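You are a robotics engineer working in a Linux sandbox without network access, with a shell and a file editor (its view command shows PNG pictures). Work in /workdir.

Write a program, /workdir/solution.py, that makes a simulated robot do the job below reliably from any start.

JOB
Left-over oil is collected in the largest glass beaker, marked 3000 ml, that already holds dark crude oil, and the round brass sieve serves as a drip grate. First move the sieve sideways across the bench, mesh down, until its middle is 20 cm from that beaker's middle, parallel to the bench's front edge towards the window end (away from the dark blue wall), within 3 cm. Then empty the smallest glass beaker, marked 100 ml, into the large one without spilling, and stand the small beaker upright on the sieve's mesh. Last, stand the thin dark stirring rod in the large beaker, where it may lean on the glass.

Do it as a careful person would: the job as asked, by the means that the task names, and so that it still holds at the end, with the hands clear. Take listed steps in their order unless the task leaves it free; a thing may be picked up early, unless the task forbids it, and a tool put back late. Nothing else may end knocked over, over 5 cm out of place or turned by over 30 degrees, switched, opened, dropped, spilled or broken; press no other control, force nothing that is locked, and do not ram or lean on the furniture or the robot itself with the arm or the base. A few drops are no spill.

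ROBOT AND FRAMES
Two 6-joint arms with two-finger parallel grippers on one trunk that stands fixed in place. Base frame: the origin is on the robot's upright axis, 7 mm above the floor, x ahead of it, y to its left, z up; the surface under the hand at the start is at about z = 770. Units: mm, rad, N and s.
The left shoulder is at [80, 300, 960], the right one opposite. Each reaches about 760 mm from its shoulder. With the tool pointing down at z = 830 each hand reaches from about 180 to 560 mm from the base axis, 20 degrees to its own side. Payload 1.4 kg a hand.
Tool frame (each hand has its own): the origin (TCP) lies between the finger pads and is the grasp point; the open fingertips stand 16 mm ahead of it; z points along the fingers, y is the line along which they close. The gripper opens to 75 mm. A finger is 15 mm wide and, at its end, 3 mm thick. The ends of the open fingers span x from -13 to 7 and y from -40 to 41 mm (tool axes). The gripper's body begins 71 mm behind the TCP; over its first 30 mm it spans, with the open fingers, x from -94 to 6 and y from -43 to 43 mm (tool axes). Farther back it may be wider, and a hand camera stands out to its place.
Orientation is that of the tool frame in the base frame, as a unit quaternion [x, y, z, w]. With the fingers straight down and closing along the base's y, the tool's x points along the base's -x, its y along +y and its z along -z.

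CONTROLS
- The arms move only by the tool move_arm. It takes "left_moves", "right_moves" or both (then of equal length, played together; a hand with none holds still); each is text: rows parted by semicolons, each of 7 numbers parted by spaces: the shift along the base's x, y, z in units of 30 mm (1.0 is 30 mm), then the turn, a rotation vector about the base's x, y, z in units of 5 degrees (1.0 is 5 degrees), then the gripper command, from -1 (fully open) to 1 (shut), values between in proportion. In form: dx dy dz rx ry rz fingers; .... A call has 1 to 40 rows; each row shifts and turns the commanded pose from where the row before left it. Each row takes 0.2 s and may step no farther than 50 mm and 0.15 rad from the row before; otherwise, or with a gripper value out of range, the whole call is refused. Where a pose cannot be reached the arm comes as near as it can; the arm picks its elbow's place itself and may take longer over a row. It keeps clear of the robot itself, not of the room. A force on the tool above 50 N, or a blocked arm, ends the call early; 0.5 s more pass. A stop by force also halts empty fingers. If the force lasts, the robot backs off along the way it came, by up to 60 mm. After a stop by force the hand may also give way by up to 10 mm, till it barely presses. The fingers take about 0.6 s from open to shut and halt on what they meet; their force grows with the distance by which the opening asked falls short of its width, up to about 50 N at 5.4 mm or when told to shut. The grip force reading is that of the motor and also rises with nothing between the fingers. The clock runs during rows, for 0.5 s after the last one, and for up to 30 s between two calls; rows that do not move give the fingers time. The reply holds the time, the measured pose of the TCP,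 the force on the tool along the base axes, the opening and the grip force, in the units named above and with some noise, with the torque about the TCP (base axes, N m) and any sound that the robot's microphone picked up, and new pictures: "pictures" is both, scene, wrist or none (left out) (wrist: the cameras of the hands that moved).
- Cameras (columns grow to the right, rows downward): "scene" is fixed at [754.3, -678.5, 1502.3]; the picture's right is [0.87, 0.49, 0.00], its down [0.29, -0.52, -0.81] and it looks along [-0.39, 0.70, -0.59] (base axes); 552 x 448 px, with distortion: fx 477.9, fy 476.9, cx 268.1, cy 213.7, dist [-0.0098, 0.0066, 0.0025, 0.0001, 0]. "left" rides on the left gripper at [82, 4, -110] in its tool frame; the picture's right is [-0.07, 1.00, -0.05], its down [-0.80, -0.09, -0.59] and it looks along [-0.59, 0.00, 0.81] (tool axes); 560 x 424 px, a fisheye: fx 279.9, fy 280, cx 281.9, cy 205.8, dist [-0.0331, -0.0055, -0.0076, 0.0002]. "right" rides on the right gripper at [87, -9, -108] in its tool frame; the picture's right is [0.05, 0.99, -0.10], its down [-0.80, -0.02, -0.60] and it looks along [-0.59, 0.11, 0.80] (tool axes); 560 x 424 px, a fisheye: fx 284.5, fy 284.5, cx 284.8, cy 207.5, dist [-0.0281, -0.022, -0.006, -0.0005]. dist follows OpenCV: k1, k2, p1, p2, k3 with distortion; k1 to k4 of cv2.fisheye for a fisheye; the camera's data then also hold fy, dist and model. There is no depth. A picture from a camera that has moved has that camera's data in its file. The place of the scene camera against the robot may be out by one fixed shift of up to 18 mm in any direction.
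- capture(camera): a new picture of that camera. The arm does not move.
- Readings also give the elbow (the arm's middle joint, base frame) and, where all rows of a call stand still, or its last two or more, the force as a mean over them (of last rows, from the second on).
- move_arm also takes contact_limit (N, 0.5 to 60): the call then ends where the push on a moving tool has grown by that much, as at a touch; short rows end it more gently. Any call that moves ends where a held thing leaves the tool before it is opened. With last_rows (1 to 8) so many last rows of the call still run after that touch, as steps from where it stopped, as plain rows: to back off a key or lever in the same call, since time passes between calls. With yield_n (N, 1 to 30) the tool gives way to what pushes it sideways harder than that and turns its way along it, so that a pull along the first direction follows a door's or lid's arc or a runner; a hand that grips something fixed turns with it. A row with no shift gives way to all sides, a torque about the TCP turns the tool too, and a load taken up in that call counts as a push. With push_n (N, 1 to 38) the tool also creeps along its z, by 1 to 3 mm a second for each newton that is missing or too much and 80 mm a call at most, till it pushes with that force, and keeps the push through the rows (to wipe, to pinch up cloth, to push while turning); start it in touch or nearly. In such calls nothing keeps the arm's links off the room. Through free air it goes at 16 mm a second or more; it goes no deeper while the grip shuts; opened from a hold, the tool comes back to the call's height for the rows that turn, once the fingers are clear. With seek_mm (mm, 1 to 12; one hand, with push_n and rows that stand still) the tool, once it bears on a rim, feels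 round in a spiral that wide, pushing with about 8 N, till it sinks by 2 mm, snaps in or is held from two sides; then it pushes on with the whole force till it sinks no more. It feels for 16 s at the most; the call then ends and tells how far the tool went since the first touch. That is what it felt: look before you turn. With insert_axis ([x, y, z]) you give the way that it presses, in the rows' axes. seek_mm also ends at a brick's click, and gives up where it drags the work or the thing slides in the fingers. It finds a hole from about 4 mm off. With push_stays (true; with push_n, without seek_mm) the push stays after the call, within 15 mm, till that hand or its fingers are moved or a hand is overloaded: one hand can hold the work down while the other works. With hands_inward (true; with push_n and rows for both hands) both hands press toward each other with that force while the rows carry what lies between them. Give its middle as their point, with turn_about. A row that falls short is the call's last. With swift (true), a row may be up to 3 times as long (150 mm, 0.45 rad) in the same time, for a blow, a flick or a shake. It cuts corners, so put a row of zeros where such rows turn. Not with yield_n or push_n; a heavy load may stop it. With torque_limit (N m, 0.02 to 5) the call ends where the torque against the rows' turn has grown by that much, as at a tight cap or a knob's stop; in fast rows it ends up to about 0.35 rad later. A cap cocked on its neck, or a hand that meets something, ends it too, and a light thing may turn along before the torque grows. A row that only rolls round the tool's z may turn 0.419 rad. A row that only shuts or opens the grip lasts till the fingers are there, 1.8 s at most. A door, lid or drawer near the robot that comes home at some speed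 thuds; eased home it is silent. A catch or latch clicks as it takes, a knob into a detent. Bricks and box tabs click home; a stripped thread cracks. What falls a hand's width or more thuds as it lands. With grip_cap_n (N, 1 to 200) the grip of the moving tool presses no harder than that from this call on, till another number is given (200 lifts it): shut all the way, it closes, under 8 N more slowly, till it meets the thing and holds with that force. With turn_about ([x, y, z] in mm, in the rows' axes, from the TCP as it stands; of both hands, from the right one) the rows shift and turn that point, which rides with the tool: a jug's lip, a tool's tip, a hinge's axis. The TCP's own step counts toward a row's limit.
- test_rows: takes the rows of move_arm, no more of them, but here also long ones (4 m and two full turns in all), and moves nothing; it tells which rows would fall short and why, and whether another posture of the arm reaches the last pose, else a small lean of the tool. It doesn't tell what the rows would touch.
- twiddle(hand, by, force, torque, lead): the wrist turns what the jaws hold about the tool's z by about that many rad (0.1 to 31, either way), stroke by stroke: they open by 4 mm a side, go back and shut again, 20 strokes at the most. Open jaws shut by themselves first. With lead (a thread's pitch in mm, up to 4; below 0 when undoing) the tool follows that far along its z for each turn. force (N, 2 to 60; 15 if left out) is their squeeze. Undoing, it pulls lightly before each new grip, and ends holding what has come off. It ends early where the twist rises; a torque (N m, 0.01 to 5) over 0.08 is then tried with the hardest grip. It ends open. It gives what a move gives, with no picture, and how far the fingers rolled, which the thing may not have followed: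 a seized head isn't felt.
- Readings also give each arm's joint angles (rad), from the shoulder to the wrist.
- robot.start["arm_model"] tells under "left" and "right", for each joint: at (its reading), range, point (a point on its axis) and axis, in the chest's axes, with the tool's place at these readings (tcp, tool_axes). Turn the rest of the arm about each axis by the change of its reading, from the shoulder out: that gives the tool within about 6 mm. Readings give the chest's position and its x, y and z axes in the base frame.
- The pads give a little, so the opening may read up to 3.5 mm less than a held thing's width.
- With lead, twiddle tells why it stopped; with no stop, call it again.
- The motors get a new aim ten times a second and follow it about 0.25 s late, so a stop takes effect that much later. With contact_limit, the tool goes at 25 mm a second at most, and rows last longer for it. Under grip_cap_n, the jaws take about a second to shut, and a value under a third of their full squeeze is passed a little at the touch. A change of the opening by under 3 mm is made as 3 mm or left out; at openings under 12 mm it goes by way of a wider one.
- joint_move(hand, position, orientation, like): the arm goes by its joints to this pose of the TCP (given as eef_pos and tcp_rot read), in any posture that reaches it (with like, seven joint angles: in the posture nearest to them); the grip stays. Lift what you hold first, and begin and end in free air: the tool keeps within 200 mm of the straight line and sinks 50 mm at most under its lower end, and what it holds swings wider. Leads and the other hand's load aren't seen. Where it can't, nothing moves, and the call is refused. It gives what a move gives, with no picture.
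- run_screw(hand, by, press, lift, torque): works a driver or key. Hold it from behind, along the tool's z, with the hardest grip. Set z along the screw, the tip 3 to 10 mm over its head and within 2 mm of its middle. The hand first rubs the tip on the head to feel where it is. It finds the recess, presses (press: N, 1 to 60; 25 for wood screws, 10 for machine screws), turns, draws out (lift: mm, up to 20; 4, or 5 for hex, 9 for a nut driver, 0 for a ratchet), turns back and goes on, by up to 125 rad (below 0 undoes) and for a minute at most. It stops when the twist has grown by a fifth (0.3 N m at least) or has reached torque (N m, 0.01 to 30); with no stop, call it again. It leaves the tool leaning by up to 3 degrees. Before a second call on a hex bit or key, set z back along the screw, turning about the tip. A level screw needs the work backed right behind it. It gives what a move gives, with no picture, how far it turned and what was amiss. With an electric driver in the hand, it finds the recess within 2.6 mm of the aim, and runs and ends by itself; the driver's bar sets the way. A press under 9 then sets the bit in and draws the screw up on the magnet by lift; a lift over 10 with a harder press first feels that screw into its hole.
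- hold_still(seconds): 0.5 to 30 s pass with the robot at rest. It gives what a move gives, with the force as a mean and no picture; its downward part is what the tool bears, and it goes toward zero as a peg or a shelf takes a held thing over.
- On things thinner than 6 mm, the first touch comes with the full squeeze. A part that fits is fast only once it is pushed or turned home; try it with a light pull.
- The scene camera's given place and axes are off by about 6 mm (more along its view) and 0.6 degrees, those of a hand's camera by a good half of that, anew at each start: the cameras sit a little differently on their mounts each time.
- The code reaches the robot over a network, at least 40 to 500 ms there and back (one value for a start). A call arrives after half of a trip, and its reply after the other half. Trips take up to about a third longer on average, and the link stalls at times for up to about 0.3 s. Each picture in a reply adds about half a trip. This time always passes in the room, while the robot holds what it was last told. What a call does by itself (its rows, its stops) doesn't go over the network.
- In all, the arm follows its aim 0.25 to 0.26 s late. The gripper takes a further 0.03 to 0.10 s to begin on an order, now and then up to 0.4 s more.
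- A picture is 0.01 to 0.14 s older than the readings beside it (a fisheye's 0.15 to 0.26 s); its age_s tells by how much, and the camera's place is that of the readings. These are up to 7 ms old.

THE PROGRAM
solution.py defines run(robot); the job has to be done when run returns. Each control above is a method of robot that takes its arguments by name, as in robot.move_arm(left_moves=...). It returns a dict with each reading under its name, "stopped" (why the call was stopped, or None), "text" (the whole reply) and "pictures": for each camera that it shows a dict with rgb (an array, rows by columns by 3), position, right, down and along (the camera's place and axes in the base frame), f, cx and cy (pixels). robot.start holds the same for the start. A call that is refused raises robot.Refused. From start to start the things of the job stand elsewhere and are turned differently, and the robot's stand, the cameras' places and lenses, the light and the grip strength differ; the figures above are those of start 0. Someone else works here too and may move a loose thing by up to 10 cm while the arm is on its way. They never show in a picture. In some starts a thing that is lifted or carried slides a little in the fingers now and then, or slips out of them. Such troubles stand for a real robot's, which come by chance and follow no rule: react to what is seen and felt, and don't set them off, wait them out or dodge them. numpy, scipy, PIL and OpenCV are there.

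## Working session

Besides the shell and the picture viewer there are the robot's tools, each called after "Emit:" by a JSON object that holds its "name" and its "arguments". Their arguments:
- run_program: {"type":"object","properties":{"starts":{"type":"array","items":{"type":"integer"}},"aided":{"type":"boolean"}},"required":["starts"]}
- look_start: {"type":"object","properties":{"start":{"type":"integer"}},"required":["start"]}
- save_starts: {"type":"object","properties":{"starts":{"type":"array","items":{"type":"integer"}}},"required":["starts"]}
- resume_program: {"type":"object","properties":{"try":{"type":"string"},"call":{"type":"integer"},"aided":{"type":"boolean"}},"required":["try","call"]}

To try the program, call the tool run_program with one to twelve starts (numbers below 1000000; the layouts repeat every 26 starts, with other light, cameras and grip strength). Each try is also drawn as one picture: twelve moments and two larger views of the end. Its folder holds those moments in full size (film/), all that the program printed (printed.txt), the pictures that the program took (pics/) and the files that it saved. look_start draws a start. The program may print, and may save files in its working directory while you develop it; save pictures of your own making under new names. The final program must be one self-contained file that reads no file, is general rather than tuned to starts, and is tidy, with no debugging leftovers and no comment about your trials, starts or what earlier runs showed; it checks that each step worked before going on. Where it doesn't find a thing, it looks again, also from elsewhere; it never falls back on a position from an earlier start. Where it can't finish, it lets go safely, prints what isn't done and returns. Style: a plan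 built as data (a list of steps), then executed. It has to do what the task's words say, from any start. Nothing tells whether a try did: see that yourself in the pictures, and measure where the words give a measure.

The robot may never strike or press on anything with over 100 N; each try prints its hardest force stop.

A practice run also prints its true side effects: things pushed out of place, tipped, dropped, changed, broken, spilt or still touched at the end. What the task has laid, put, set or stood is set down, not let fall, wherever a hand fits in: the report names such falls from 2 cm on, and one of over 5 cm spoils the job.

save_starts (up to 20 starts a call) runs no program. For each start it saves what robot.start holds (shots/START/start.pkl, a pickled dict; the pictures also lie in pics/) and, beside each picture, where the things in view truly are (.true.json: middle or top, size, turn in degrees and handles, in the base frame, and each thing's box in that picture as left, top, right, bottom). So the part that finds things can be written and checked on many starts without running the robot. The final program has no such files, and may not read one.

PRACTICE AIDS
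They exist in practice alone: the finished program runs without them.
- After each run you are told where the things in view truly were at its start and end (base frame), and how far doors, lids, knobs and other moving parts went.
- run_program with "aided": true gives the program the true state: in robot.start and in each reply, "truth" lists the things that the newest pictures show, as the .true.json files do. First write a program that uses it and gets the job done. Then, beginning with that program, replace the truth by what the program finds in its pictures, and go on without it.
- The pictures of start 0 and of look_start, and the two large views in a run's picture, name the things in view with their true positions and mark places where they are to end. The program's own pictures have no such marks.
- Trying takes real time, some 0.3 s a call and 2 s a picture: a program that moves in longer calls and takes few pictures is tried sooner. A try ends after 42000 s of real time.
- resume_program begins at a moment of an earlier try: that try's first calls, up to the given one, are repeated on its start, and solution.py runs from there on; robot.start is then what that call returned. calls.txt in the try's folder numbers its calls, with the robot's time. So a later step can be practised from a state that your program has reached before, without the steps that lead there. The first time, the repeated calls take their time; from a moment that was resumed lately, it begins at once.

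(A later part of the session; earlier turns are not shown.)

```bash
cd /workdir && cat dev/parts/10_geometry.py dev/parts/20_arm.py
```

```text
"""Collect left-over oil: move the sieve, empty the small beaker, stand it on the mesh, stow the rod.

The hands first look at the bench from several postures. Its speckled top ties all pictures
together, which gives the bench's height and the errors of the arms and cameras. The things are
then found by their rims and edges, and looked at again just before each grasp. The job itself is
the list PLAN at the end of this file. Units: mm, rad, N; all places are in the base frame.
"""
import itertools
import math
from collections import namedtuple

import cv2
import numpy as np
from scipy.optimize import minimize
from scipy.spatial.transform import Rotation

DEG = math.pi / 180
UP = np.array([0.0, 0.0, 1.0])
HANDS = ("left", "right")


class Trouble(Exception):
    """A step cannot go on as planned."""


# ---------------------------------------------------------------------------- geometry

def turn(vector):
    return cv2.Rodrigues(np.asarray(vector, float))[0]


def turn_of(matrix):
    return Rotation.from_matrix(matrix).as_rotvec()


def about_x(angle):
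    c, s = math.cos(angle), math.sin(angle)
    return np.array([[1, 0, 0], [0, c, -s], [0, s, c]])


def about_y(angle):
    c, s = math.cos(angle), math.sin(angle)
    return np.array([[c, 0, s], [0, 1, 0], [-s, 0, c]])


def about_z(angle):
    c, s = math.cos(angle), math.sin(angle)
    return np.array([[c, -s, 0], [s, c, 0], [0, 0, 1]])


def level(angle):
    """The level unit vector (or vectors) with this bearing."""
    return np.stack([np.cos(angle), np.sin(angle), np.zeros_like(angle)], -1)


def bearing(vector):
    return math.atan2(vector[1], vector[0])


def norm(vectors):
    return np.linalg.norm(vectors, axis=-1)


def unit(vectors):
    return vectors / norm(vectors)[..., None]


def at_height(point, z):
    return np.array([point[0], point[1], z])


def apart(a, b):
    """The level distance between two points."""
    return math.hypot(a[0] - b[0], a[1] - b[1])


def ring(count):
    return level(np.arange(count) * 2 * math.pi / count)


def polyline(corners, spacing):
    """Points along the lines through the corners, at most so far apart."""
    corners = np.asarray(corners, float)
    legs = [np.linspace(a, b, int(norm(b - a) / spacing) + 1, endpoint=False)
            for a, b in zip(corners, corners[1:])]
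    return np.vstack(legs + [corners[-1:]])


def attitude(heading, pitch):
    """Tool axes with the fingers pointing so far below level and closing level, camera below."""
    return about_z(heading) @ about_y(math.pi / 2 + pitch)


class Pose(namedtuple("Pose", "p R")):
    """A place p and axes R (as columns)."""

    def __matmul__(self, other):
        return Pose(self.p + self.R @ other.p, self.R @ other.R)

    def inverse(self):
        return Pose(-self.R.T @ self.p, self.R.T)

    def carry(self, points):
        return self.p + np.asarray(points) @ self.R.T

    def shifted(self, shift):
        return Pose(self.p + shift, self.R)

    def toward(self, other, share):
        spin = turn(share * turn_of(other.R @ self.R.T))
        return Pose(self.p + share * (other.p - self.p), spin @ self.R)

    def line_to(self, other, step=8.0):
        """Poses along the straight way to the other pose, this one left out."""
        span = max(norm(other.p - self.p), 120 * norm(turn_of(other.R @ self.R.T)))
        count = int(span / step) + 1
        return [self.toward(other, (k + 1) / count) for k in range(count)]


# ---------------------------------------------------------------------------- the arm

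SHOULDER_OUT, UPPER_ARM, FOREARM, WRIST_LINK = 20.0, 264.0, 252.25, 74.0
ELBOW_STRAIGHT = 0.2402
WRIST_TO_TCP = np.array([44.0, 0.0, 166.3])
JOINT_LOW = np.array([-100, -80, 26, -85, -85, -115]) * DEG
JOINT_HIGH = np.array([100, 112, 168, 85, 85, 115]) * DEG
LINK_WEIGHTS = np.array([12.0, 9.0, 5.0, 9.0])
FULL_OPEN = 75.0

# One finger in tool axes, with y counted from the face of its pad.
FINGER_OUTER_EDGE = [(6, 23.3, -70), (6, 23.3, -48), (6, 8.3, -11), (6, 3.3, 16)]
FINGER_BACK_EDGE = [(-2, 0, 16), (-18.4, 0.7, 0), (-51.5, 2.5, -40), (-76, 4, -70)]
FINGER = np.vstack([polyline(FINGER_OUTER_EDGE, 4), polyline(FINGER_BACK_EDGE, 5),
                    polyline([(6, 4, -70), (6, 0, 16)], 4),
                    polyline([(-2, 3.3, 16), (-27, 8.3, -11), (-76, 23.3, -70)], 6)])
PALM = np.vstack([polyline([(6, -43, z), (6, 43, z), (-94, 43, z), (-94, -43, z), (6, -43, z)], 9)
                  for z in (-64, -90)])
BARREL = polyline([(-44, 0, -100), (-44, 0, -185)], 22)

# What is estimated for each arm, as slices of its error vector, with the expected spread of each.
JOINT_OFFSET, SAG, SHIFT, MOUNT_SHIFT, MOUNT_TURN = (
    slice(0, 6), slice(6, 10), slice(10, 13), slice(13, 16), slice(16, 19))
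ARM_SPREAD = np.r_[np.array([0.5, 0.6, 0.6, 2.5, 2.5, 3.5]) * DEG,
                   np.array([0.04, 0.06, 0.25, 0.25]) * DEG, [2.0] * 3, [0.7] * 3, [0.3 * DEG] * 3]
USUAL_SAG = np.array([0.03, 0.03, 0.35, 0.35]) * DEG

Links = namedtuple("Links", "shoulder elbow wrist knuckle plane wrist_axes tool")


class Arm:
    """One arm's kinematics: as its motors read it, and as it truly stands."""

    def __init__(self, name, start):
        self.name = name
        axes = np.array(start["arm_model"][name]["point"]) + start["chest position"]
        self.hub = at_height(axes[0], axes[1][2])
        self.expected = np.zeros(len(ARM_SPREAD))
        self.expected[SAG] = USUAL_SAG
        self.errors = self.expected.copy()
        self.read(start)
        self.home = self.q
        self.aim = self.reading
        self.aimed_opening = self.opening
        self.camera = self.reading.inverse().carry(start["pictures"][name]["position"])
        self.load = None
        self._zero = (None, None)

    def read(self, reply):
        a, side = reply[self.name + "_joint angles"], 1 if self.name == "right" else -1
        self.q = np.array([side * a[0], a[1], a[3], a[4], side * (a[5] - math.pi / 2), side * a[6]])
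        self.reading = Pose(np.array(reply[self.name + "_eef_pos"], float),
                            Rotation.from_quat(reply[self.name + "_tcp_rot"]).as_matrix())
        self.opening = reply[self.name + "_grip_width"]
        self.force = np.array(reply[self.name + "_contact_force"], float)

    def links(self, q):
        plane = about_z(q[0])
        out = plane[:, 0]
        fore = q[1] + q[2] - ELBOW_STRAIGHT
        shoulder = self.hub + SHOULDER_OUT * out
        elbow = shoulder + UPPER_ARM * (math.sin(q[1]) * out + math.cos(q[1]) * UP)
        wrist = elbow + FOREARM * (math.sin(fore) * out + math.cos(fore) * UP)
        wrist_axes = plane @ about_y(q[1] + q[2] + q[3])
        knuckle = wrist + WRIST_LINK * wrist_axes[:, 2]
        axes = wrist_axes @ about_x(q[4]) @ about_z(q[5])
        return Links(shoulder, elbow, wrist, knuckle, plane, wrist_axes,
                     Pose(knuckle + axes @ WRIST_TO_TCP, axes))

    def _bend(self, q, errors):
        """How far each joint truly stands from its reading: a fixed offset and sag under weight."""
        k = self.links(q)
        joints = np.array([k.shoulder, k.elbow, k.wrist, k.knuckle, k.knuckle + 100 * k.tool.R[:, 2]])
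        middles = (joints[:-1] + joints[1:]) / 2
        bend = errors[JOINT_OFFSET].copy()
        for j, axis in enumerate([k.plane[:, 1]] * 3 + [k.wrist_axes[:, 0]]):
            lever = LINK_WEIGHTS[j:] @ (middles[j:] - joints[j]) / 1000
            bend[j + 1] += errors[SAG][j] * (lever[0] * axis[1] - lever[1] * axis[0])
        return bend

    def _shift(self, errors):
        """The readings of the tool's place are zeroed in the starting posture."""
        if self._zero[0] != errors.tobytes():
            bent = self.links(self.home + self._bend(self.home, errors)).tool.p
            self._zero = (errors.tobytes(), errors[SHIFT] + self.links(self.home).tool.p - bent)
        return self._zero[1]

    def true_links(self, q, errors=None):
        errors = self.errors if errors is None else errors
        k, shift = self.links(q + self._bend(q, errors)), self._shift(errors)
        return Links(k.shoulder + shift, k.elbow + shift, k.wrist + shift, k.knuckle + shift,
                     k.plane, k.wrist_axes, k.tool.shifted(shift))

    @property
    def tool(self):
        """Where the tool truly is now."""
        return self.true_links(self.q).tool.shifted(self.reading.p - self.links(self.q).tool.p)

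    def joints_for(self, pose):
        """The joint readings that truly put the tool at this pose, or None."""
        knuckle = pose.p - self._shift(self.errors) - pose.R @ WRIST_TO_TCP - self.hub
        swing = bearing(knuckle)
        axes = about_z(-swing) @ pose.R
        yaw = -math.asin(max(-1.0, min(1.0, axes[1, 2])))
        pitch = math.atan2(axes[0, 2], axes[2, 2]) % (2 * math.pi)
        out = math.hypot(knuckle[0], knuckle[1]) - SHOULDER_OUT - WRIST_LINK * math.sin(pitch)
        up = knuckle[2] - WRIST_LINK * math.cos(pitch)
        cosine = (out ** 2 + up ** 2 - UPPER_ARM ** 2 - FOREARM ** 2) / (2 * UPPER_ARM * FOREARM)
        if abs(cosine) > 1:
            return None
        fold = math.acos(cosine)
        lean = math.atan2(out, up) - math.atan2(FOREARM * math.sin(fold), UPPER_ARM + FOREARM * cosine)
        rolled = about_x(-yaw) @ about_y(-pitch) @ axes
        elbow = fold + ELBOW_STRAIGHT
        q = np.array([swing, lean, elbow, pitch - lean - elbow, yaw, bearing(rolled[:, 0])])
        if (q < JOINT_LOW - 0.2).any() or (q > JOINT_HIGH + 0.2).any():
            return None
        q -= self._bend(q, self.errors)
        return q if (q >= JOINT_LOW).all() and (q <= JOINT_HIGH).all() else None

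    def parts(self, q, opening):
        """The arm's shape by name: convex parts, each as points and the radius around them."""
        k = self.true_links(q)
        finger = FINGER + [0, opening / 2, 0]
        housing = self.camera + [6, 0, -9]
        motor = k.knuckle - 70 * k.wrist_axes[:, 0]
        return {
            "finger": (k.tool.carry(finger), 0),
            "thumb": (k.tool.carry(finger * [1, -1, 1]), 0),
            "palm": (k.tool.carry(PALM), 1),
            "barrel": (k.tool.carry(BARREL), 31),
            "camera": (k.tool.carry(housing + [[0, -5, 0], [0, 5, 0]]), 16),
            "stalk": (k.tool.carry(np.linspace([-20, 0, housing[2]], housing, 12)), 6),
            "motor": (np.array([k.wrist, (k.wrist + motor) / 2, motor]), 42),
            "forearm": (np.linspace(k.elbow, k.wrist, 8), 42),
            "upper arm": (np.linspace(k.shoulder, k.elbow, 7), 42),
        }
```

```bash
cd /workdir && cat dev/parts/30_views.py
```

```text
# ---------------------------------------------------------------------------- pictures

def blur(image, sigma):
    return cv2.GaussianBlur(image, (0, 0), sigma)


def sample(image, pixels):
    """The image's values at any array of pixel places; zero outside of it."""
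    flat = pixels.reshape(-1, pixels.shape[-2], 2).astype(np.float32)
    values = cv2.remap(image, flat[..., 0], flat[..., 1], cv2.INTER_LINEAR)
    return values.reshape(pixels.shape[:-1] + image.shape[2:])


class View:
    """One picture with its lens, and the best estimate of where it was taken from."""

    def __init__(self, name, picture, arms):
        self.name = name
        self.rgb = np.asarray(picture["rgb"])[..., :3].astype(np.float32)
        self.light = np.log(self.rgb.mean(2) + 8)
        self.focal = np.array([picture["f"], picture.get("fy", picture["f"])])
        self.middle = np.array([picture["cx"], picture["cy"]])
        self.dist = np.asarray(picture.get("dist", np.zeros(5)), float)
        self.fisheye = picture.get("model") == "fisheye"
        axes = np.array([picture["right"], picture["down"], picture["along"]]).T
        self.given = Pose(np.array(picture["position"], float), Rotation.from_matrix(axes).as_matrix())
        self.pose = self.given
        self.arm = arms.get(name)
        self.postures = {arm: (arm.q, arm.opening) for arm in arms.values()}
        self.play = np.zeros(6)
        self.clear = None

    def project(self, points, pose=None):
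        pose = pose or self.pose
        x, y, z = np.moveaxis((np.asarray(points, float) - pose.p) @ pose.R, -1, 0)
        k = self.dist
        if self.fisheye:
            off = np.maximum(np.hypot(x, y), 1e-9)
            angle = np.arctan2(off, z)
            a2 = np.minimum(angle ** 2, 1.5)
            gain = angle * (1 + a2 * (k[0] + a2 * (k[1] + a2 * (k[2] + a2 * k[3])))) / off
            return np.stack([x * gain, y * gain], -1) * self.focal + self.middle
        x, y = x / np.maximum(z, 1), y / np.maximum(z, 1)
        r2 = np.minimum(x * x + y * y, 2)
        gain = 1 + r2 * (k[0] + r2 * (k[1] + r2 * k[4]))
        bent = [x * gain + 2 * k[2] * x * y + k[3] * (r2 + 2 * x * x),
                y * gain + 2 * k[3] * x * y + k[2] * (r2 + 2 * y * y)]
        return np.stack(bent, -1) * self.focal + self.middle

    def mask_robot(self):
        """Mark the pixels that show the room, not the robot or the lens's dark corners."""
        height, width = self.light.shape
        clear = np.ones((height, width), np.uint8)
        for arm, (q, opening) in self.postures.items():
            for name, (points, radius) in arm.parts(q, opening).items():
                if arm is self.arm and name not in ("finger", "thumb", "palm", "barrel"):
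                    continue
                points = points[(points - self.pose.p) @ self.pose.R[:, 2] > radius + 5]
                if len(points):
                    pixels = self.project(points[:, None] + radius * ring(8) @ self.pose.R.T)
                    pixels = np.clip(pixels.reshape(-1, 2), -2000, 2000).astype(np.int32)
                    cv2.fillConvexPoly(clear, cv2.convexHull(pixels), 0)
        if self.fisheye:
            rows, columns = np.ogrid[:height, :width]
            outer = np.hypot(columns - self.middle[0], rows - self.middle[1]) > 0.48 * width
            clear[outer & (blur(self.rgb.max(2), 1.5) < 14)] = 0
        self.clear = cv2.erode(clear, np.ones((7, 7), np.uint8), borderValue=0).astype(np.float32)


class Grid:
    """A square raster on level planes, onto which pictures are laid out as seen from above."""

    def __init__(self, low, high, step):
        self.low, self.step = np.asarray(low, float)[:2], step
        self.xy = np.stack(np.meshgrid(np.arange(low[0], high[0], step),
                                       np.arange(low[1], high[1], step), indexing="ij"), -1)

    @classmethod
    def around(cls, middle, reach, step):
        return cls(middle[:2] - reach, middle[:2] + reach, step)

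    def pixels(self, view, z):
        return view.project(np.dstack([self.xy, np.full(self.xy.shape[:2], z)]))


WORK_AREA = Grid((150, -620), (980, 620), 2.0)


def speckle(view, z):
    """The picture's fine pattern laid out on the bench, with even contrast."""
    pixels = WORK_AREA.pixels(view, z)
    shrink = view.focal[0] * WORK_AREA.step / (2 * max(view.pose.p[2] - z, 60))
    flat = sample(blur(view.light, max(0.3, 0.35 * shrink)), pixels)
    fine = blur(flat, 1.0) - blur(flat, 3.5)
    seen = cv2.erode(sample(view.clear, pixels), np.ones((5, 5), np.uint8))
    return seen * fine / (np.sqrt(blur(fine * fine, 4)) + 0.004)


def match_speckle(first, second, reach, half=12):
    """Places (x, y, x, y) where patches of one laid-out picture are found again in the other."""
    reach, pitch = int(reach / WORK_AREA.step), 22 if reach > 40 else 16
    found = []
    for i, j in itertools.product(range(half, first.shape[0] - half, pitch),
                                  range(half, first.shape[1] - half, pitch)):
        patch = first[i - half:i + half + 1, j - half:j + half + 1]
        top, left = max(0, i - half - reach), max(0, j - half - reach)
        field = second[top:i + half + reach + 1, left:j + half + reach + 1]
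        energy = float((patch * patch).sum())
        if energy < 0.3 * patch.size or not field.any():
            continue
        fit = cv2.matchTemplate(field, patch, cv2.TM_CCORR) / energy
        _, best, _, (b, a) = cv2.minMaxLoc(fit)
        if not (0 < a < fit.shape[0] - 1 and 0 < b < fit.shape[1] - 1):
            continue
        twin = field[a:a + 2 * half + 1, b:b + 2 * half + 1]
        if best < max(0.35, 0.6 * math.sqrt((twin * twin).sum() / energy)):
            continue
        m = fit[a - 1:a + 2, b - 1:b + 2]
        cross = (m[2, 2] + m[0, 0] - m[2, 0] - m[0, 2]) / 4
        curve = np.array([[m[2, 1] + m[0, 1] - 2 * best, cross], [cross, m[1, 2] + m[1, 0] - 2 * best]])
        if np.linalg.eigvalsh(curve)[1] < -0.05:
            fine = np.linalg.solve(curve, [(m[0, 1] - m[2, 1]) / 2, (m[1, 0] - m[1, 2]) / 2])
            found.append([i, j, top + a + half + fine[0], left + b + half + fine[1]])
    found = np.reshape(found, (-1, 4)) * WORK_AREA.step + np.tile(WORK_AREA.low, 2)
    if len(found) < 10:
        return found[:0]
    warp, agree = cv2.findHomography(found[:, :2], found[:, 2:], cv2.RANSAC, 2.5)
    return found[agree[:, 0] > 0] if warp is not None and agree.sum() >= 10 else found[:0]


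def mount_shift(views):
    """How far a hand's camera sits from its given place, from the outline of its open fingers."""
    view = views[0]
    q, opening = view.postures[view.arm]
    mount = view.arm.links(q).tool.inverse() @ view.given
    light = blur(np.mean([v.light for v in views], 0), 0.6)
    outline = np.vstack([polyline(FINGER_OUTER_EDGE[1:], 3), polyline(FINGER_BACK_EDGE[:3], 3)[:-5]])
    outline = np.array([(outline + [0, opening / 2, 0]) * [1, side, 1] for side in (1, -1)])
    along = unit(np.gradient(view.project(outline, mount), axis=1))
    outward = along[..., ::-1] * np.array([[[-1, 1]], [[1, -1]]])

    def contrast(shifts, gap):
        pixels = view.project(outline - shifts[:, None, None], mount)
        step = sample(light, pixels + gap * outward) - sample(light, pixels - gap * outward)
        return np.tanh(step / 0.6).mean((1, 2))

    best = np.zeros(3)
    for spacing, count, gap in ((1.5, 9, 2.5), (0.5, 4, 1.2), (0.15, 4, 1.0)):
        steps = np.arange(-count, count + 1) * spacing
        shifts = best + np.array(list(itertools.product(steps, repeat=3)))
        best = shifts[np.argmax(contrast(shifts, gap))]
    return best


# ---------------------------------------------------------------------------- calibration

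SCENE_SPREAD = np.r_[[10.0] * 3, [0.45 * DEG] * 3]
PLAY_SPREAD = np.r_[[0.6] * 3, [0.15 * DEG] * 3]
BENCH_SPREAD = np.array([80.0])
HAND_OVER_BENCH = 90.0

Tie = namedtuple("Tie", "first second first_rays second_rays")


class Calibration:
    """Fits the arms' and cameras' errors and the bench's height to the speckle seen in all views."""

    def __init__(self, arms):
        self.arms = arms
        self.scene_errors = np.zeros(6)
        self.first_guess = np.array([min(arm.reading.p[2] for arm in arms.values()) - HAND_OVER_BENCH])
        self.height = self.first_guess.copy()
        self.ties = []
        self.references = {}

    @property
    def bench(self):
        return float(self.height[0])

    def camera_pose(self, view):
        if view.arm is None:
            return Pose(view.given.p + self.scene_errors[:3], turn(self.scene_errors[3:]) @ view.given.R)
        arm, q = view.arm, view.postures[view.arm][0]
        slack = Pose(arm.errors[MOUNT_SHIFT] + view.play[:3], turn(arm.errors[MOUNT_TURN] + view.play[3:]))
        return arm.true_links(q).tool @ slack @ arm.links(q).tool.inverse() @ view.given

    def place(self, view):
        view.pose = self.camera_pose(view)
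        view.mask_robot()

    def survey(self, views):
        """Calibrate from scratch; tells whether both hands' pictures are tied to each other."""
        for arm in self.arms.values():
            shift = mount_shift([view for view in views if view.arm is arm])
            arm.expected[MOUNT_SHIFT] = arm.errors[MOUNT_SHIFT] = shift
        pairs = [(a, b) for a, b in itertools.combinations(views, 2) if a.arm or b.arm]
        for reach, mixed in ((70, False), (70, True), (16, True), (8, True)):
            for view in views:
                self.place(view)
            flat = {view: speckle(view, self.bench) for view in views}
            ties = [self._tie(a, b, flat[a], flat[b], reach) for a, b in pairs if mixed or a.arm is b.arm]
            self.ties = [tie for tie in ties if tie]
            self._adjust(8)
        for view in views:
            self.place(view)
        self.references = {view: speckle(view, self.bench) for view in views}
        across = [tie for tie in self.ties if {tie.first.name, tie.second.name} == set(HANDS)]
        return sum(len(tie.first_rays) for tie in across) > 150

    def add(self, view):
        """Place a new picture, and refine the calibration by it where it shows enough of the bench."""
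        self.place(view)
        if view.arm is None or not self.references:
            return
        flat = speckle(view, self.bench)
        nearest = sorted(self.references, key=lambda other: norm(other.pose.p - view.pose.p))[:3]
        ties = [self._tie(view, other, flat, speckle(other, self.bench), 16) for other in nearest]
        if any(ties):
            self.ties += [tie for tie in ties if tie]
            self._adjust(2)
            self.place(view)

    def _tie(self, first, second, first_flat, second_flat, reach):
        found = match_speckle(first_flat, second_flat, reach)
        if not len(found):
            return None
        z = np.full((len(found), 1), self.bench)
        return Tie(first, second, unit(np.c_[found[:, :2], z] - first.pose.p) @ first.pose.R,
                   unit(np.c_[found[:, 2:], z] - second.pose.p) @ second.pose.R)

    def _landing(self, view, rays):
        """Where rays meet the bench, and how that moves with the camera's shift and turn."""
        rays = rays @ view.pose.R.T
        legs = rays * ((self.bench - view.pose.p[2]) / rays[:, 2:])
        by_shift = np.zeros((len(rays), 2, 3))
        by_shift[:, :, :2] = np.eye(2)
        by_shift[:, :, 2] = -rays[:, :2] / rays[:, 2:]
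        return view.pose.p[:2] + legs[:, :2], np.dstack([by_shift, np.cross(legs[:, None], by_shift)])

    def _sensitivity(self, view, start, count):
        """How the camera's shift (against the bench) and turn follow from all the unknowns."""
        rates = np.zeros((6, count))
        rates[2, start[id(self.height)]] = -1
        for values in (view.arm.errors, view.play) if view.arm else (self.scene_errors,):
            for k, value in enumerate(values):
                values[k] = value + 1e-5
                moved = self.camera_pose(view)
                values[k] = value
                spin = moved.R @ view.pose.R.T
                rates[:, start[id(values)] + k] = np.r_[moved.p - view.pose.p,
                                                        spin[2, 1], spin[0, 2], spin[1, 0]] / 1e-5
        return rates

    def _adjust(self, rounds):
        """Robust Gauss-Newton steps that make tied rays meet on the bench."""
        views = list(dict.fromkeys(view for tie in self.ties for view in tie[:2]))
        blocks = [(self.height, self.first_guess, BENCH_SPREAD), (self.scene_errors, 0, SCENE_SPREAD)]
        blocks += [(arm.errors, arm.expected, ARM_SPREAD) for arm in self.arms.values()]
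        blocks += [(view.play, 0, PLAY_SPREAD) for view in views if view.arm]
        ends = np.cumsum([len(block[0]) for block in blocks])
        start = {id(block[0]): end - len(block[0]) for block, end in zip(blocks, ends)}
        spread = np.concatenate([block[2] for block in blocks])
        for _ in range(rounds):
            for view in views:
                view.pose = self.camera_pose(view)
            rates = {view: self._sensitivity(view, start, len(spread)) * spread for view in views}
            normal = np.eye(len(spread))
            pull = np.concatenate([values - usual for values, usual, _ in blocks]) / spread
            landings = [self._landing(t.first, t.first_rays) + self._landing(t.second, t.second_rays)
                        for t in self.ties]
            typical = max(1.0, 2 * np.median([np.median(norm(a - b)) for a, _, b, _ in landings] or [0]))
            for tie, (here, by_first, there, by_second) in zip(self.ties, landings):
                miss = here - there
                weight = np.repeat(1 / (1 + (norm(miss) / typical) ** 2), 2)
                slope = np.dstack([by_first, -by_second]).reshape(-1, 12)
                heights = tie.first.pose.p[2] + tie.second.pose.p[2] - 2 * self.bench
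                slope[:, [2, 8]] -= miss.reshape(-1, 1) / heights  # shrinking the room must not pay
                both = np.vstack([rates[tie.first], rates[tie.second]])
                normal += both.T @ (slope.T * weight @ slope) @ both
                pull += both.T @ (slope.T @ (weight * miss.ravel()))
            step = np.linalg.solve(normal, pull) * spread
            for (values, _, _), change in zip(blocks, np.split(step, ends[:-1])):
                values -= change
        for view in views + list(self.references):
            view.pose = self.camera_pose(view)
```

```bash
cd /workdir && cat dev/parts/40_finding.py; cat dev/lib.py dev/calib_cache.py dev/test_find.py; cat solution.py
```

```text
# ---------------------------------------------------------------------------- finding things

Round = namedtuple("Round", "top radius")
Edge = namedtuple("Edge", "inward offset")


class Rod(namedtuple("Rod", "near far")):
    """The two ends of the rod's axis."""

    @property
    def middle(self):
        return (self.near + self.far) / 2

    @property
    def length(self):
        return norm(self.far - self.near)

    @property
    def along(self):
        return unit(self.far - self.near)


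# Ranges in which the radius and the height of each round thing are sought.
SIZES = {"sieve": ((65, 82), (40, 50)), "large": ((70, 87), (180, 230)), "small": ((23, 29), (63, 81))}
ROD_RADIUS, ROD_LENGTHS = 3.4, (170, 230)
FLOOR_HEIGHT = 6.5
LEAST_SCORE = 0.3


def brass(view):
    """For each pixel, how much its colour is that of brass, from 0 to 1."""
    logs = np.log(blur(view.rgb, 0.6) + 4)
    logs -= logs.mean(2, keepdims=True)
    red, green, blue = np.moveaxis(logs - np.median(logs[view.clear > 0], 0), -1, 0)
    yellow = (red + green) / 2 - blue
    orange = (red - green) / np.maximum(yellow, 0.1)
    return np.clip((yellow - 0.2) / 0.4, 0, 1) * np.clip((0.6 - orange) / 0.2, 0, 1)


def gleam(view, distance):
    """For each pixel, how much it stands out as a bright line as wide as a glass rim that far off."""
    width = max(0.7, 1.1 * view.focal[0] / distance)
    return np.tanh((blur(view.light, width) - blur(view.light, 2.5 * width)) / 0.07)


def seen_mean(views, values, points, least=0.3):
    """The mean of values(view) over the points that the views show; it fades if they show few."""
    weights = [sample(view.clear, view.project(points)) for view in views]
    total = sum((values(view) * weight).sum() for view, weight in zip(views, weights))
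    return total / (np.sum(weights) + least * len(points))


def climb(score, guess, steps):
    """The nearby arguments at which the score is highest."""
    corners = guess + np.vstack([np.zeros(len(guess)), np.diag(steps)])
    options = {"initial_simplex": corners, "xatol": 0.05, "fatol": 1e-4, "maxfev": 400}
    return minimize(lambda x: -score(x), guess, method="Nelder-Mead", options=options).x


def circle_kernel(radius, step):
    size = int(radius / step) + 3
    rows, columns = np.ogrid[-size:size + 1, -size:size + 1]
    kernel = np.maximum(0, 1 - abs(np.hypot(rows, columns) - radius / step))
    return (kernel / kernel.sum()).astype(np.float32)


def best_circle(views, images, grid, heights, radii, halo=0):
    """The level circle along which the images are highest (and, with a halo, low around it)."""
    best = (-1, None)
    for z in heights:
        pixels = [grid.pixels(view, z) for view in views]
        total = sum(sample(images[view] * view.clear, at) for view, at in zip(views, pixels))
        seen = sum(sample(view.clear, at) for view, at in zip(views, pixels))

        def mean_around(radius):
            kernel = circle_kernel(radius, grid.step)
            sums = [cv2.filter2D(a, -1, kernel, borderType=cv2.BORDER_CONSTANT) for a in (total, seen)]
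            return sums[0] / (sums[1] + 0.3 * len(views))

        for radius in radii:
            score = mean_around(radius)
            if halo:
                score -= (mean_around(radius + halo) + mean_around(10)) / 3
            cell = np.unravel_index(np.argmax(score), score.shape)
            if score[cell] > best[0]:
                best = (score[cell], Round(at_height(grid.xy[cell], z), radius))
    return best[1]


def find_round(name, views, bench, grid, known=None):
    """The sieve or a beaker within the grid and how well it shows; a known one keeps its size."""
    circle = ring(72)
    radii, heights = SIZES[name]
    radii = [known.radius] if known else np.arange(*radii, 2.0)
    heights = [known.top[2]] if known else bench + np.arange(*heights, 5.0 if name == "sieve" else 2.5)
    if name == "sieve":
        images = {view: brass(view) for view in views}
        rough = best_circle(views, images, grid, heights, radii, halo=45)
    else:
        middle = at_height(grid.xy.mean((0, 1)), heights[0])
        images = {view: gleam(view, norm(view.pose.p - middle)) for view in views}
        rough = best_circle(views, images, grid, heights, radii)
        images = {view: gleam(view, norm(view.pose.p - rough.top)) for view in views}

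    def outline(view, top, radius):
        """Brass ends at the rim's far half and at the foot's near half."""
        far = circle @ (top - view.pose.p) > -radius
        middles = np.where(far[:, None], top, at_height(top, bench))
        pixels = view.project(middles + radius * circle)
        outward = 1.5 * unit(view.project(middles + (radius + 1) * circle) - pixels)
        return sample(images[view], pixels - outward) - sample(images[view], pixels + outward)

    def shape(x):
        return Round(at_height(x, known.top[2]), known.radius) if known else Round(x[:3], x[3])

    def score(x):
        top, radius = shape(x)
        rim = top + radius * circle
        if name == "sieve":
            return seen_mean(views, lambda view: outline(view, top, radius), rim)
        return seen_mean(views, lambda view: sample(images[view], view.project(rim)), rim)

    guess = np.r_[rough.top, rough.radius][:2 if known else 4]
    if name == "sieve":
        spread = [np.arange(-18, 19, 3)] * 2 + [[0], np.arange(0, 13, 3)]
        guess = max((guess + shift for shift in itertools.product(*spread[:len(guess)])), key=score)
    best = climb(score, guess, np.full(len(guess), 1.5))
    return shape(best), score(best)


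def laid_out_light(views, grid, z):
    """The mean of the pictures' brightness on a level plane, each less its slow changes."""
    total, count = 0, 0.2
    for view in views:
        pixels = grid.pixels(view, z)
        light, seen = sample(view.light, pixels), sample(view.clear, pixels)
        slow = blur(light * seen, 15) / (blur(seen, 15) + 1e-3)
        total, count = total + seen * np.clip(light - slow, -0.6, 0.6), count + seen
    return total / count


def best_line(image, grid, angles, length, response):
    """The middle and direction of the stretch along which the averaged image responds most."""
    size, best = image.shape[0], (-np.inf, None, None)
    centre = np.full(2, (size - 1) / 2)
    for angle in angles:
        axes = about_z(angle)[:2, :2]
        warp = np.c_[axes[::-1, ::-1], (centre - axes @ centre)[::-1]]
        turned = cv2.warpAffine(image, warp, (size, size), flags=cv2.INTER_LINEAR | cv2.WARP_INVERSE_MAP)
        score = cv2.blur(response(cv2.blur(turned, (1, 9))), (1, int(length / grid.step)))
        cell = np.unravel_index(np.argmax(score), score.shape)
        if score[cell] > best[0]:
            best = (score[cell], grid.low + grid.step * (centre + axes @ (cell - centre)), level(angle))
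    return best[1:]


def find_edge(views, bench, landmark):
    """The bench's front edge, between the robot and a thing that stands on the bench."""
    grid = Grid.around(landmark - 200 * level(bearing(landmark)), 400, 2.0)

    def brighter_beyond(image):
        return np.clip(np.roll(image, 2, 1) - np.roll(image, -2, 1), -0.3, 0.3)

    image = laid_out_light([view for view in views if view.arm], grid, bench)
    middle, along = best_line(image, grid, np.arange(25, 155, 0.5) * DEG, 600, brighter_beyond)
    inward = np.cross(along, UP)
    return Edge(inward, middle @ inward[:2])


def across(view, points, along, offset):
    """The pixels of points on a rod's axis, and of those so far to either side as the view sees it."""
    aside = offset * unit(np.cross(along, points - view.pose.p))
    return view.project(np.array([points, points + aside, points - aside]))


def rod_score(views, near, far):
    """How clearly a dark rod shows between two points."""
    points = np.linspace(near, far, 60)

    def darkness(view):
        inner = sample(view.light, across(view, points, far - near, 0.6 * ROD_RADIUS)).mean(0)
        outer = sample(view.light, across(view, points, far - near, 1.8 * ROD_RADIUS))[1:].min(0)
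        return np.tanh((outer - inner) / 0.5)

    return seen_mean(views, darkness, points)


def rod_ends(views, middle, along):
    """How far the rod's own colour goes on, backward and forward from a point on it."""
    steps = np.arange(-170, 171.0)
    points = middle + steps[:, None] * along
    evidence = np.zeros(len(steps))
    for view in views:
        pixels = across(view, points, along, 2.2 * ROD_RADIUS)
        colours, seen = np.log(sample(view.rgb, pixels) + 8), sample(view.clear, pixels[0])
        body = (abs(steps) < 60) & (seen > 0.5)
        if body.sum() > 30:
            off = colours - np.median(colours[0, body], 0)
            grey = off.mean(-1)
            alike = np.exp(-(grey / 0.4) ** 2 - (norm(off - grey[..., None]) / 0.2) ** 2)
            own = alike[0] - alike[1:].mean(0)
            sharpness = view.focal[0] / norm(points - view.pose.p)
            evidence += seen * sharpness * (own - 0.4 * (1 - alike[1:].mean(0)) - 0.02)
    zero = len(steps) // 2
    return -np.argmax(np.cumsum(evidence[zero::-1])), np.argmax(np.cumsum(evidence[zero:]))


def find_rod(views, bench, grid):
    """The rod as it lies on the bench, and how well it shows."""
    z = bench + ROD_RADIUS

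    def darker_than_sides(image):
        return np.clip(np.minimum(np.roll(image, 4, 1), np.roll(image, -4, 1)) - image, -0.5, 0.5)

    middle, along = best_line(laid_out_light(views, grid, z), grid, np.arange(-90, 90, 1.5) * DEG,
                              ROD_LENGTHS[0], darker_than_sides)
    aside = np.cross(UP, along)

    def ends(x):
        return [at_height(middle, z) + reach * along + shift * aside for reach, shift in zip((-70, 70), x)]

    core = Rod(*ends(climb(lambda x: rod_score(views, *ends(x)), np.zeros(2), np.full(2, 1.5))))
    rod = Rod(*sorted((core.middle + reach * core.along for reach in rod_ends(views, core.middle, core.along)),
                      key=lambda end: norm(end[:2])))
    return rod, rod_score(views, *core)


import glob,pickle,sys,time
for f in sorted(glob.glob('/workdir/dev/parts/*.py')): exec(compile(open(f).read(),f,'exec'))
np.set_printoptions(suppress=True,linewidth=190,precision=1)
def things(r):
    T={}
    for t in r.get('truth',[]):
        if t['name']=='test sieve': T['sieve']=t
        if t['name']=='tarry glass rod': T['rod']=t
        if t['name']=='glass beaker' and t['size'][0]<60: T['small']=t
        if t['name']=='glass beaker' and t['size'][0]>145: T['large']=t
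    return T
def layout(s):
    import json
    return {'truth':[t for c in ('scene','left','right') for t in json.load(open(f'/workdir/shots/{s%26}/pics/000_{c}.true.json'))['things']]}
def load_views(log):
    arms={h:Arm(h,log[0]) for h in HANDS}; V=[]
    for r in log:
        if 'time_s' in r:
            for a in arms.values(): a.read(r)
        V.append({n:View(n,p,arms) for n,p in r['pictures'].items()})
    return arms,V
import sys; sys.path.insert(0,'/workdir/dev')
from lib import *
import os
def calibrated(d):
    log=pickle.load(open(d+'/log.pkl','rb')); arms,V=load_views(log)
    views=[v for k in range(5) for v in V[k].values()]; c=Calibration(arms)
    if os.path.exists(d+'/cal.pkl'):
        e,c.scene_errors,c.height,pl=pickle.load(open(d+'/cal.pkl','rb'))
        for a,x in zip(arms.values(),e): a.errors=x
        for v,x in zip(views,pl): v.play=x; c.place(v)
    else:
        ok=c.survey(views); pickle.dump(([a.errors for a in arms.values()],c.scene_errors,c.height,[v.play for v in views]),open(d+'/cal.pkl','wb'))
        print(d,ok,len(c.ties),sum(len(t.first_rays) for t in c.ties if {t.first.name,t.second.name}==set(HANDS)),*[(a.expected[MOUNT_SHIFT],a.errors[MOUNT_SHIFT]-a.expected[MOUNT_SHIFT]) for a in arms.values()])
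    return log,arms,V,views,c
if __name__=='__main__':
    for d in sys.argv[1:]: calibrated(d)
from calib_cache import *
for d in sys.argv[1:]:
    log,arms,V,views,c=calibrated(d); T=things(log[0]); t=time.time(); s=f"{d[-8:]} z{c.bench-T['sieve']['foot_top_z'][0]:.1f}"
    F={}
    for n in ('sieve','large','small'):
        F[n],sc=find_round(n,views,c.bench,Grid((200,-560),(920,560),3.0 if n!='small' else 2.0)); k=T[n]
        s+=f" {n} {F[n].top-[*k['centre'][:2],k['foot_top_z'][1]]} r{F[n].radius-k['size'][1]/2:.1f} {sc:.2f}"
    e=find_edge(views,c.bench,F['large'].top); r,sc=find_rod(views,c.bench,Grid.around(F['large'].top,450,2.0)); k=T['rod']; u=level((k['yaw']+90)*DEG)
    s+=f" edge {bearing(e.inward)/DEG-k['yaw']-90:.1f} {F['large'].top@e.inward-e.offset:.0f} rod {(r.near-(k['centre']-u*k['size'][2]/2))[:2]} {(r.far-(k['centre']+u*k['size'][2]/2))[:2]} {sc:.2f} over {e.offset-r.near@e.inward:.0f} t{time.time()-t:.0f}"
    print(s.replace('  ',' '))
import sys, pickle
sys.path.insert(0,'/workdir/dev')
from base import *
def run(robot):
    r=robot.start; log=[r]
    r=robot.move_arm(right_moves=';'.join(['-0.2 0 1 0 0 0 -1']*4),left_moves=';'.join(['-0.2 0 1 0 0 0 -1']*4))
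    M=np.array([-1,1,1,1,-1,-1])
    for q in ((10,0,85,83,0,0),(5,-12,82,78,-25,55),(38,-25,97,78,10,-55),(25,22,50,83,0,0)):
        q=np.array(q)*D
        r=jmove(robot,r,{'right':q,'left':q*M},pictures='wrist'); log.append(r)
    pickle.dump(log, open('log.pkl','wb'))
```

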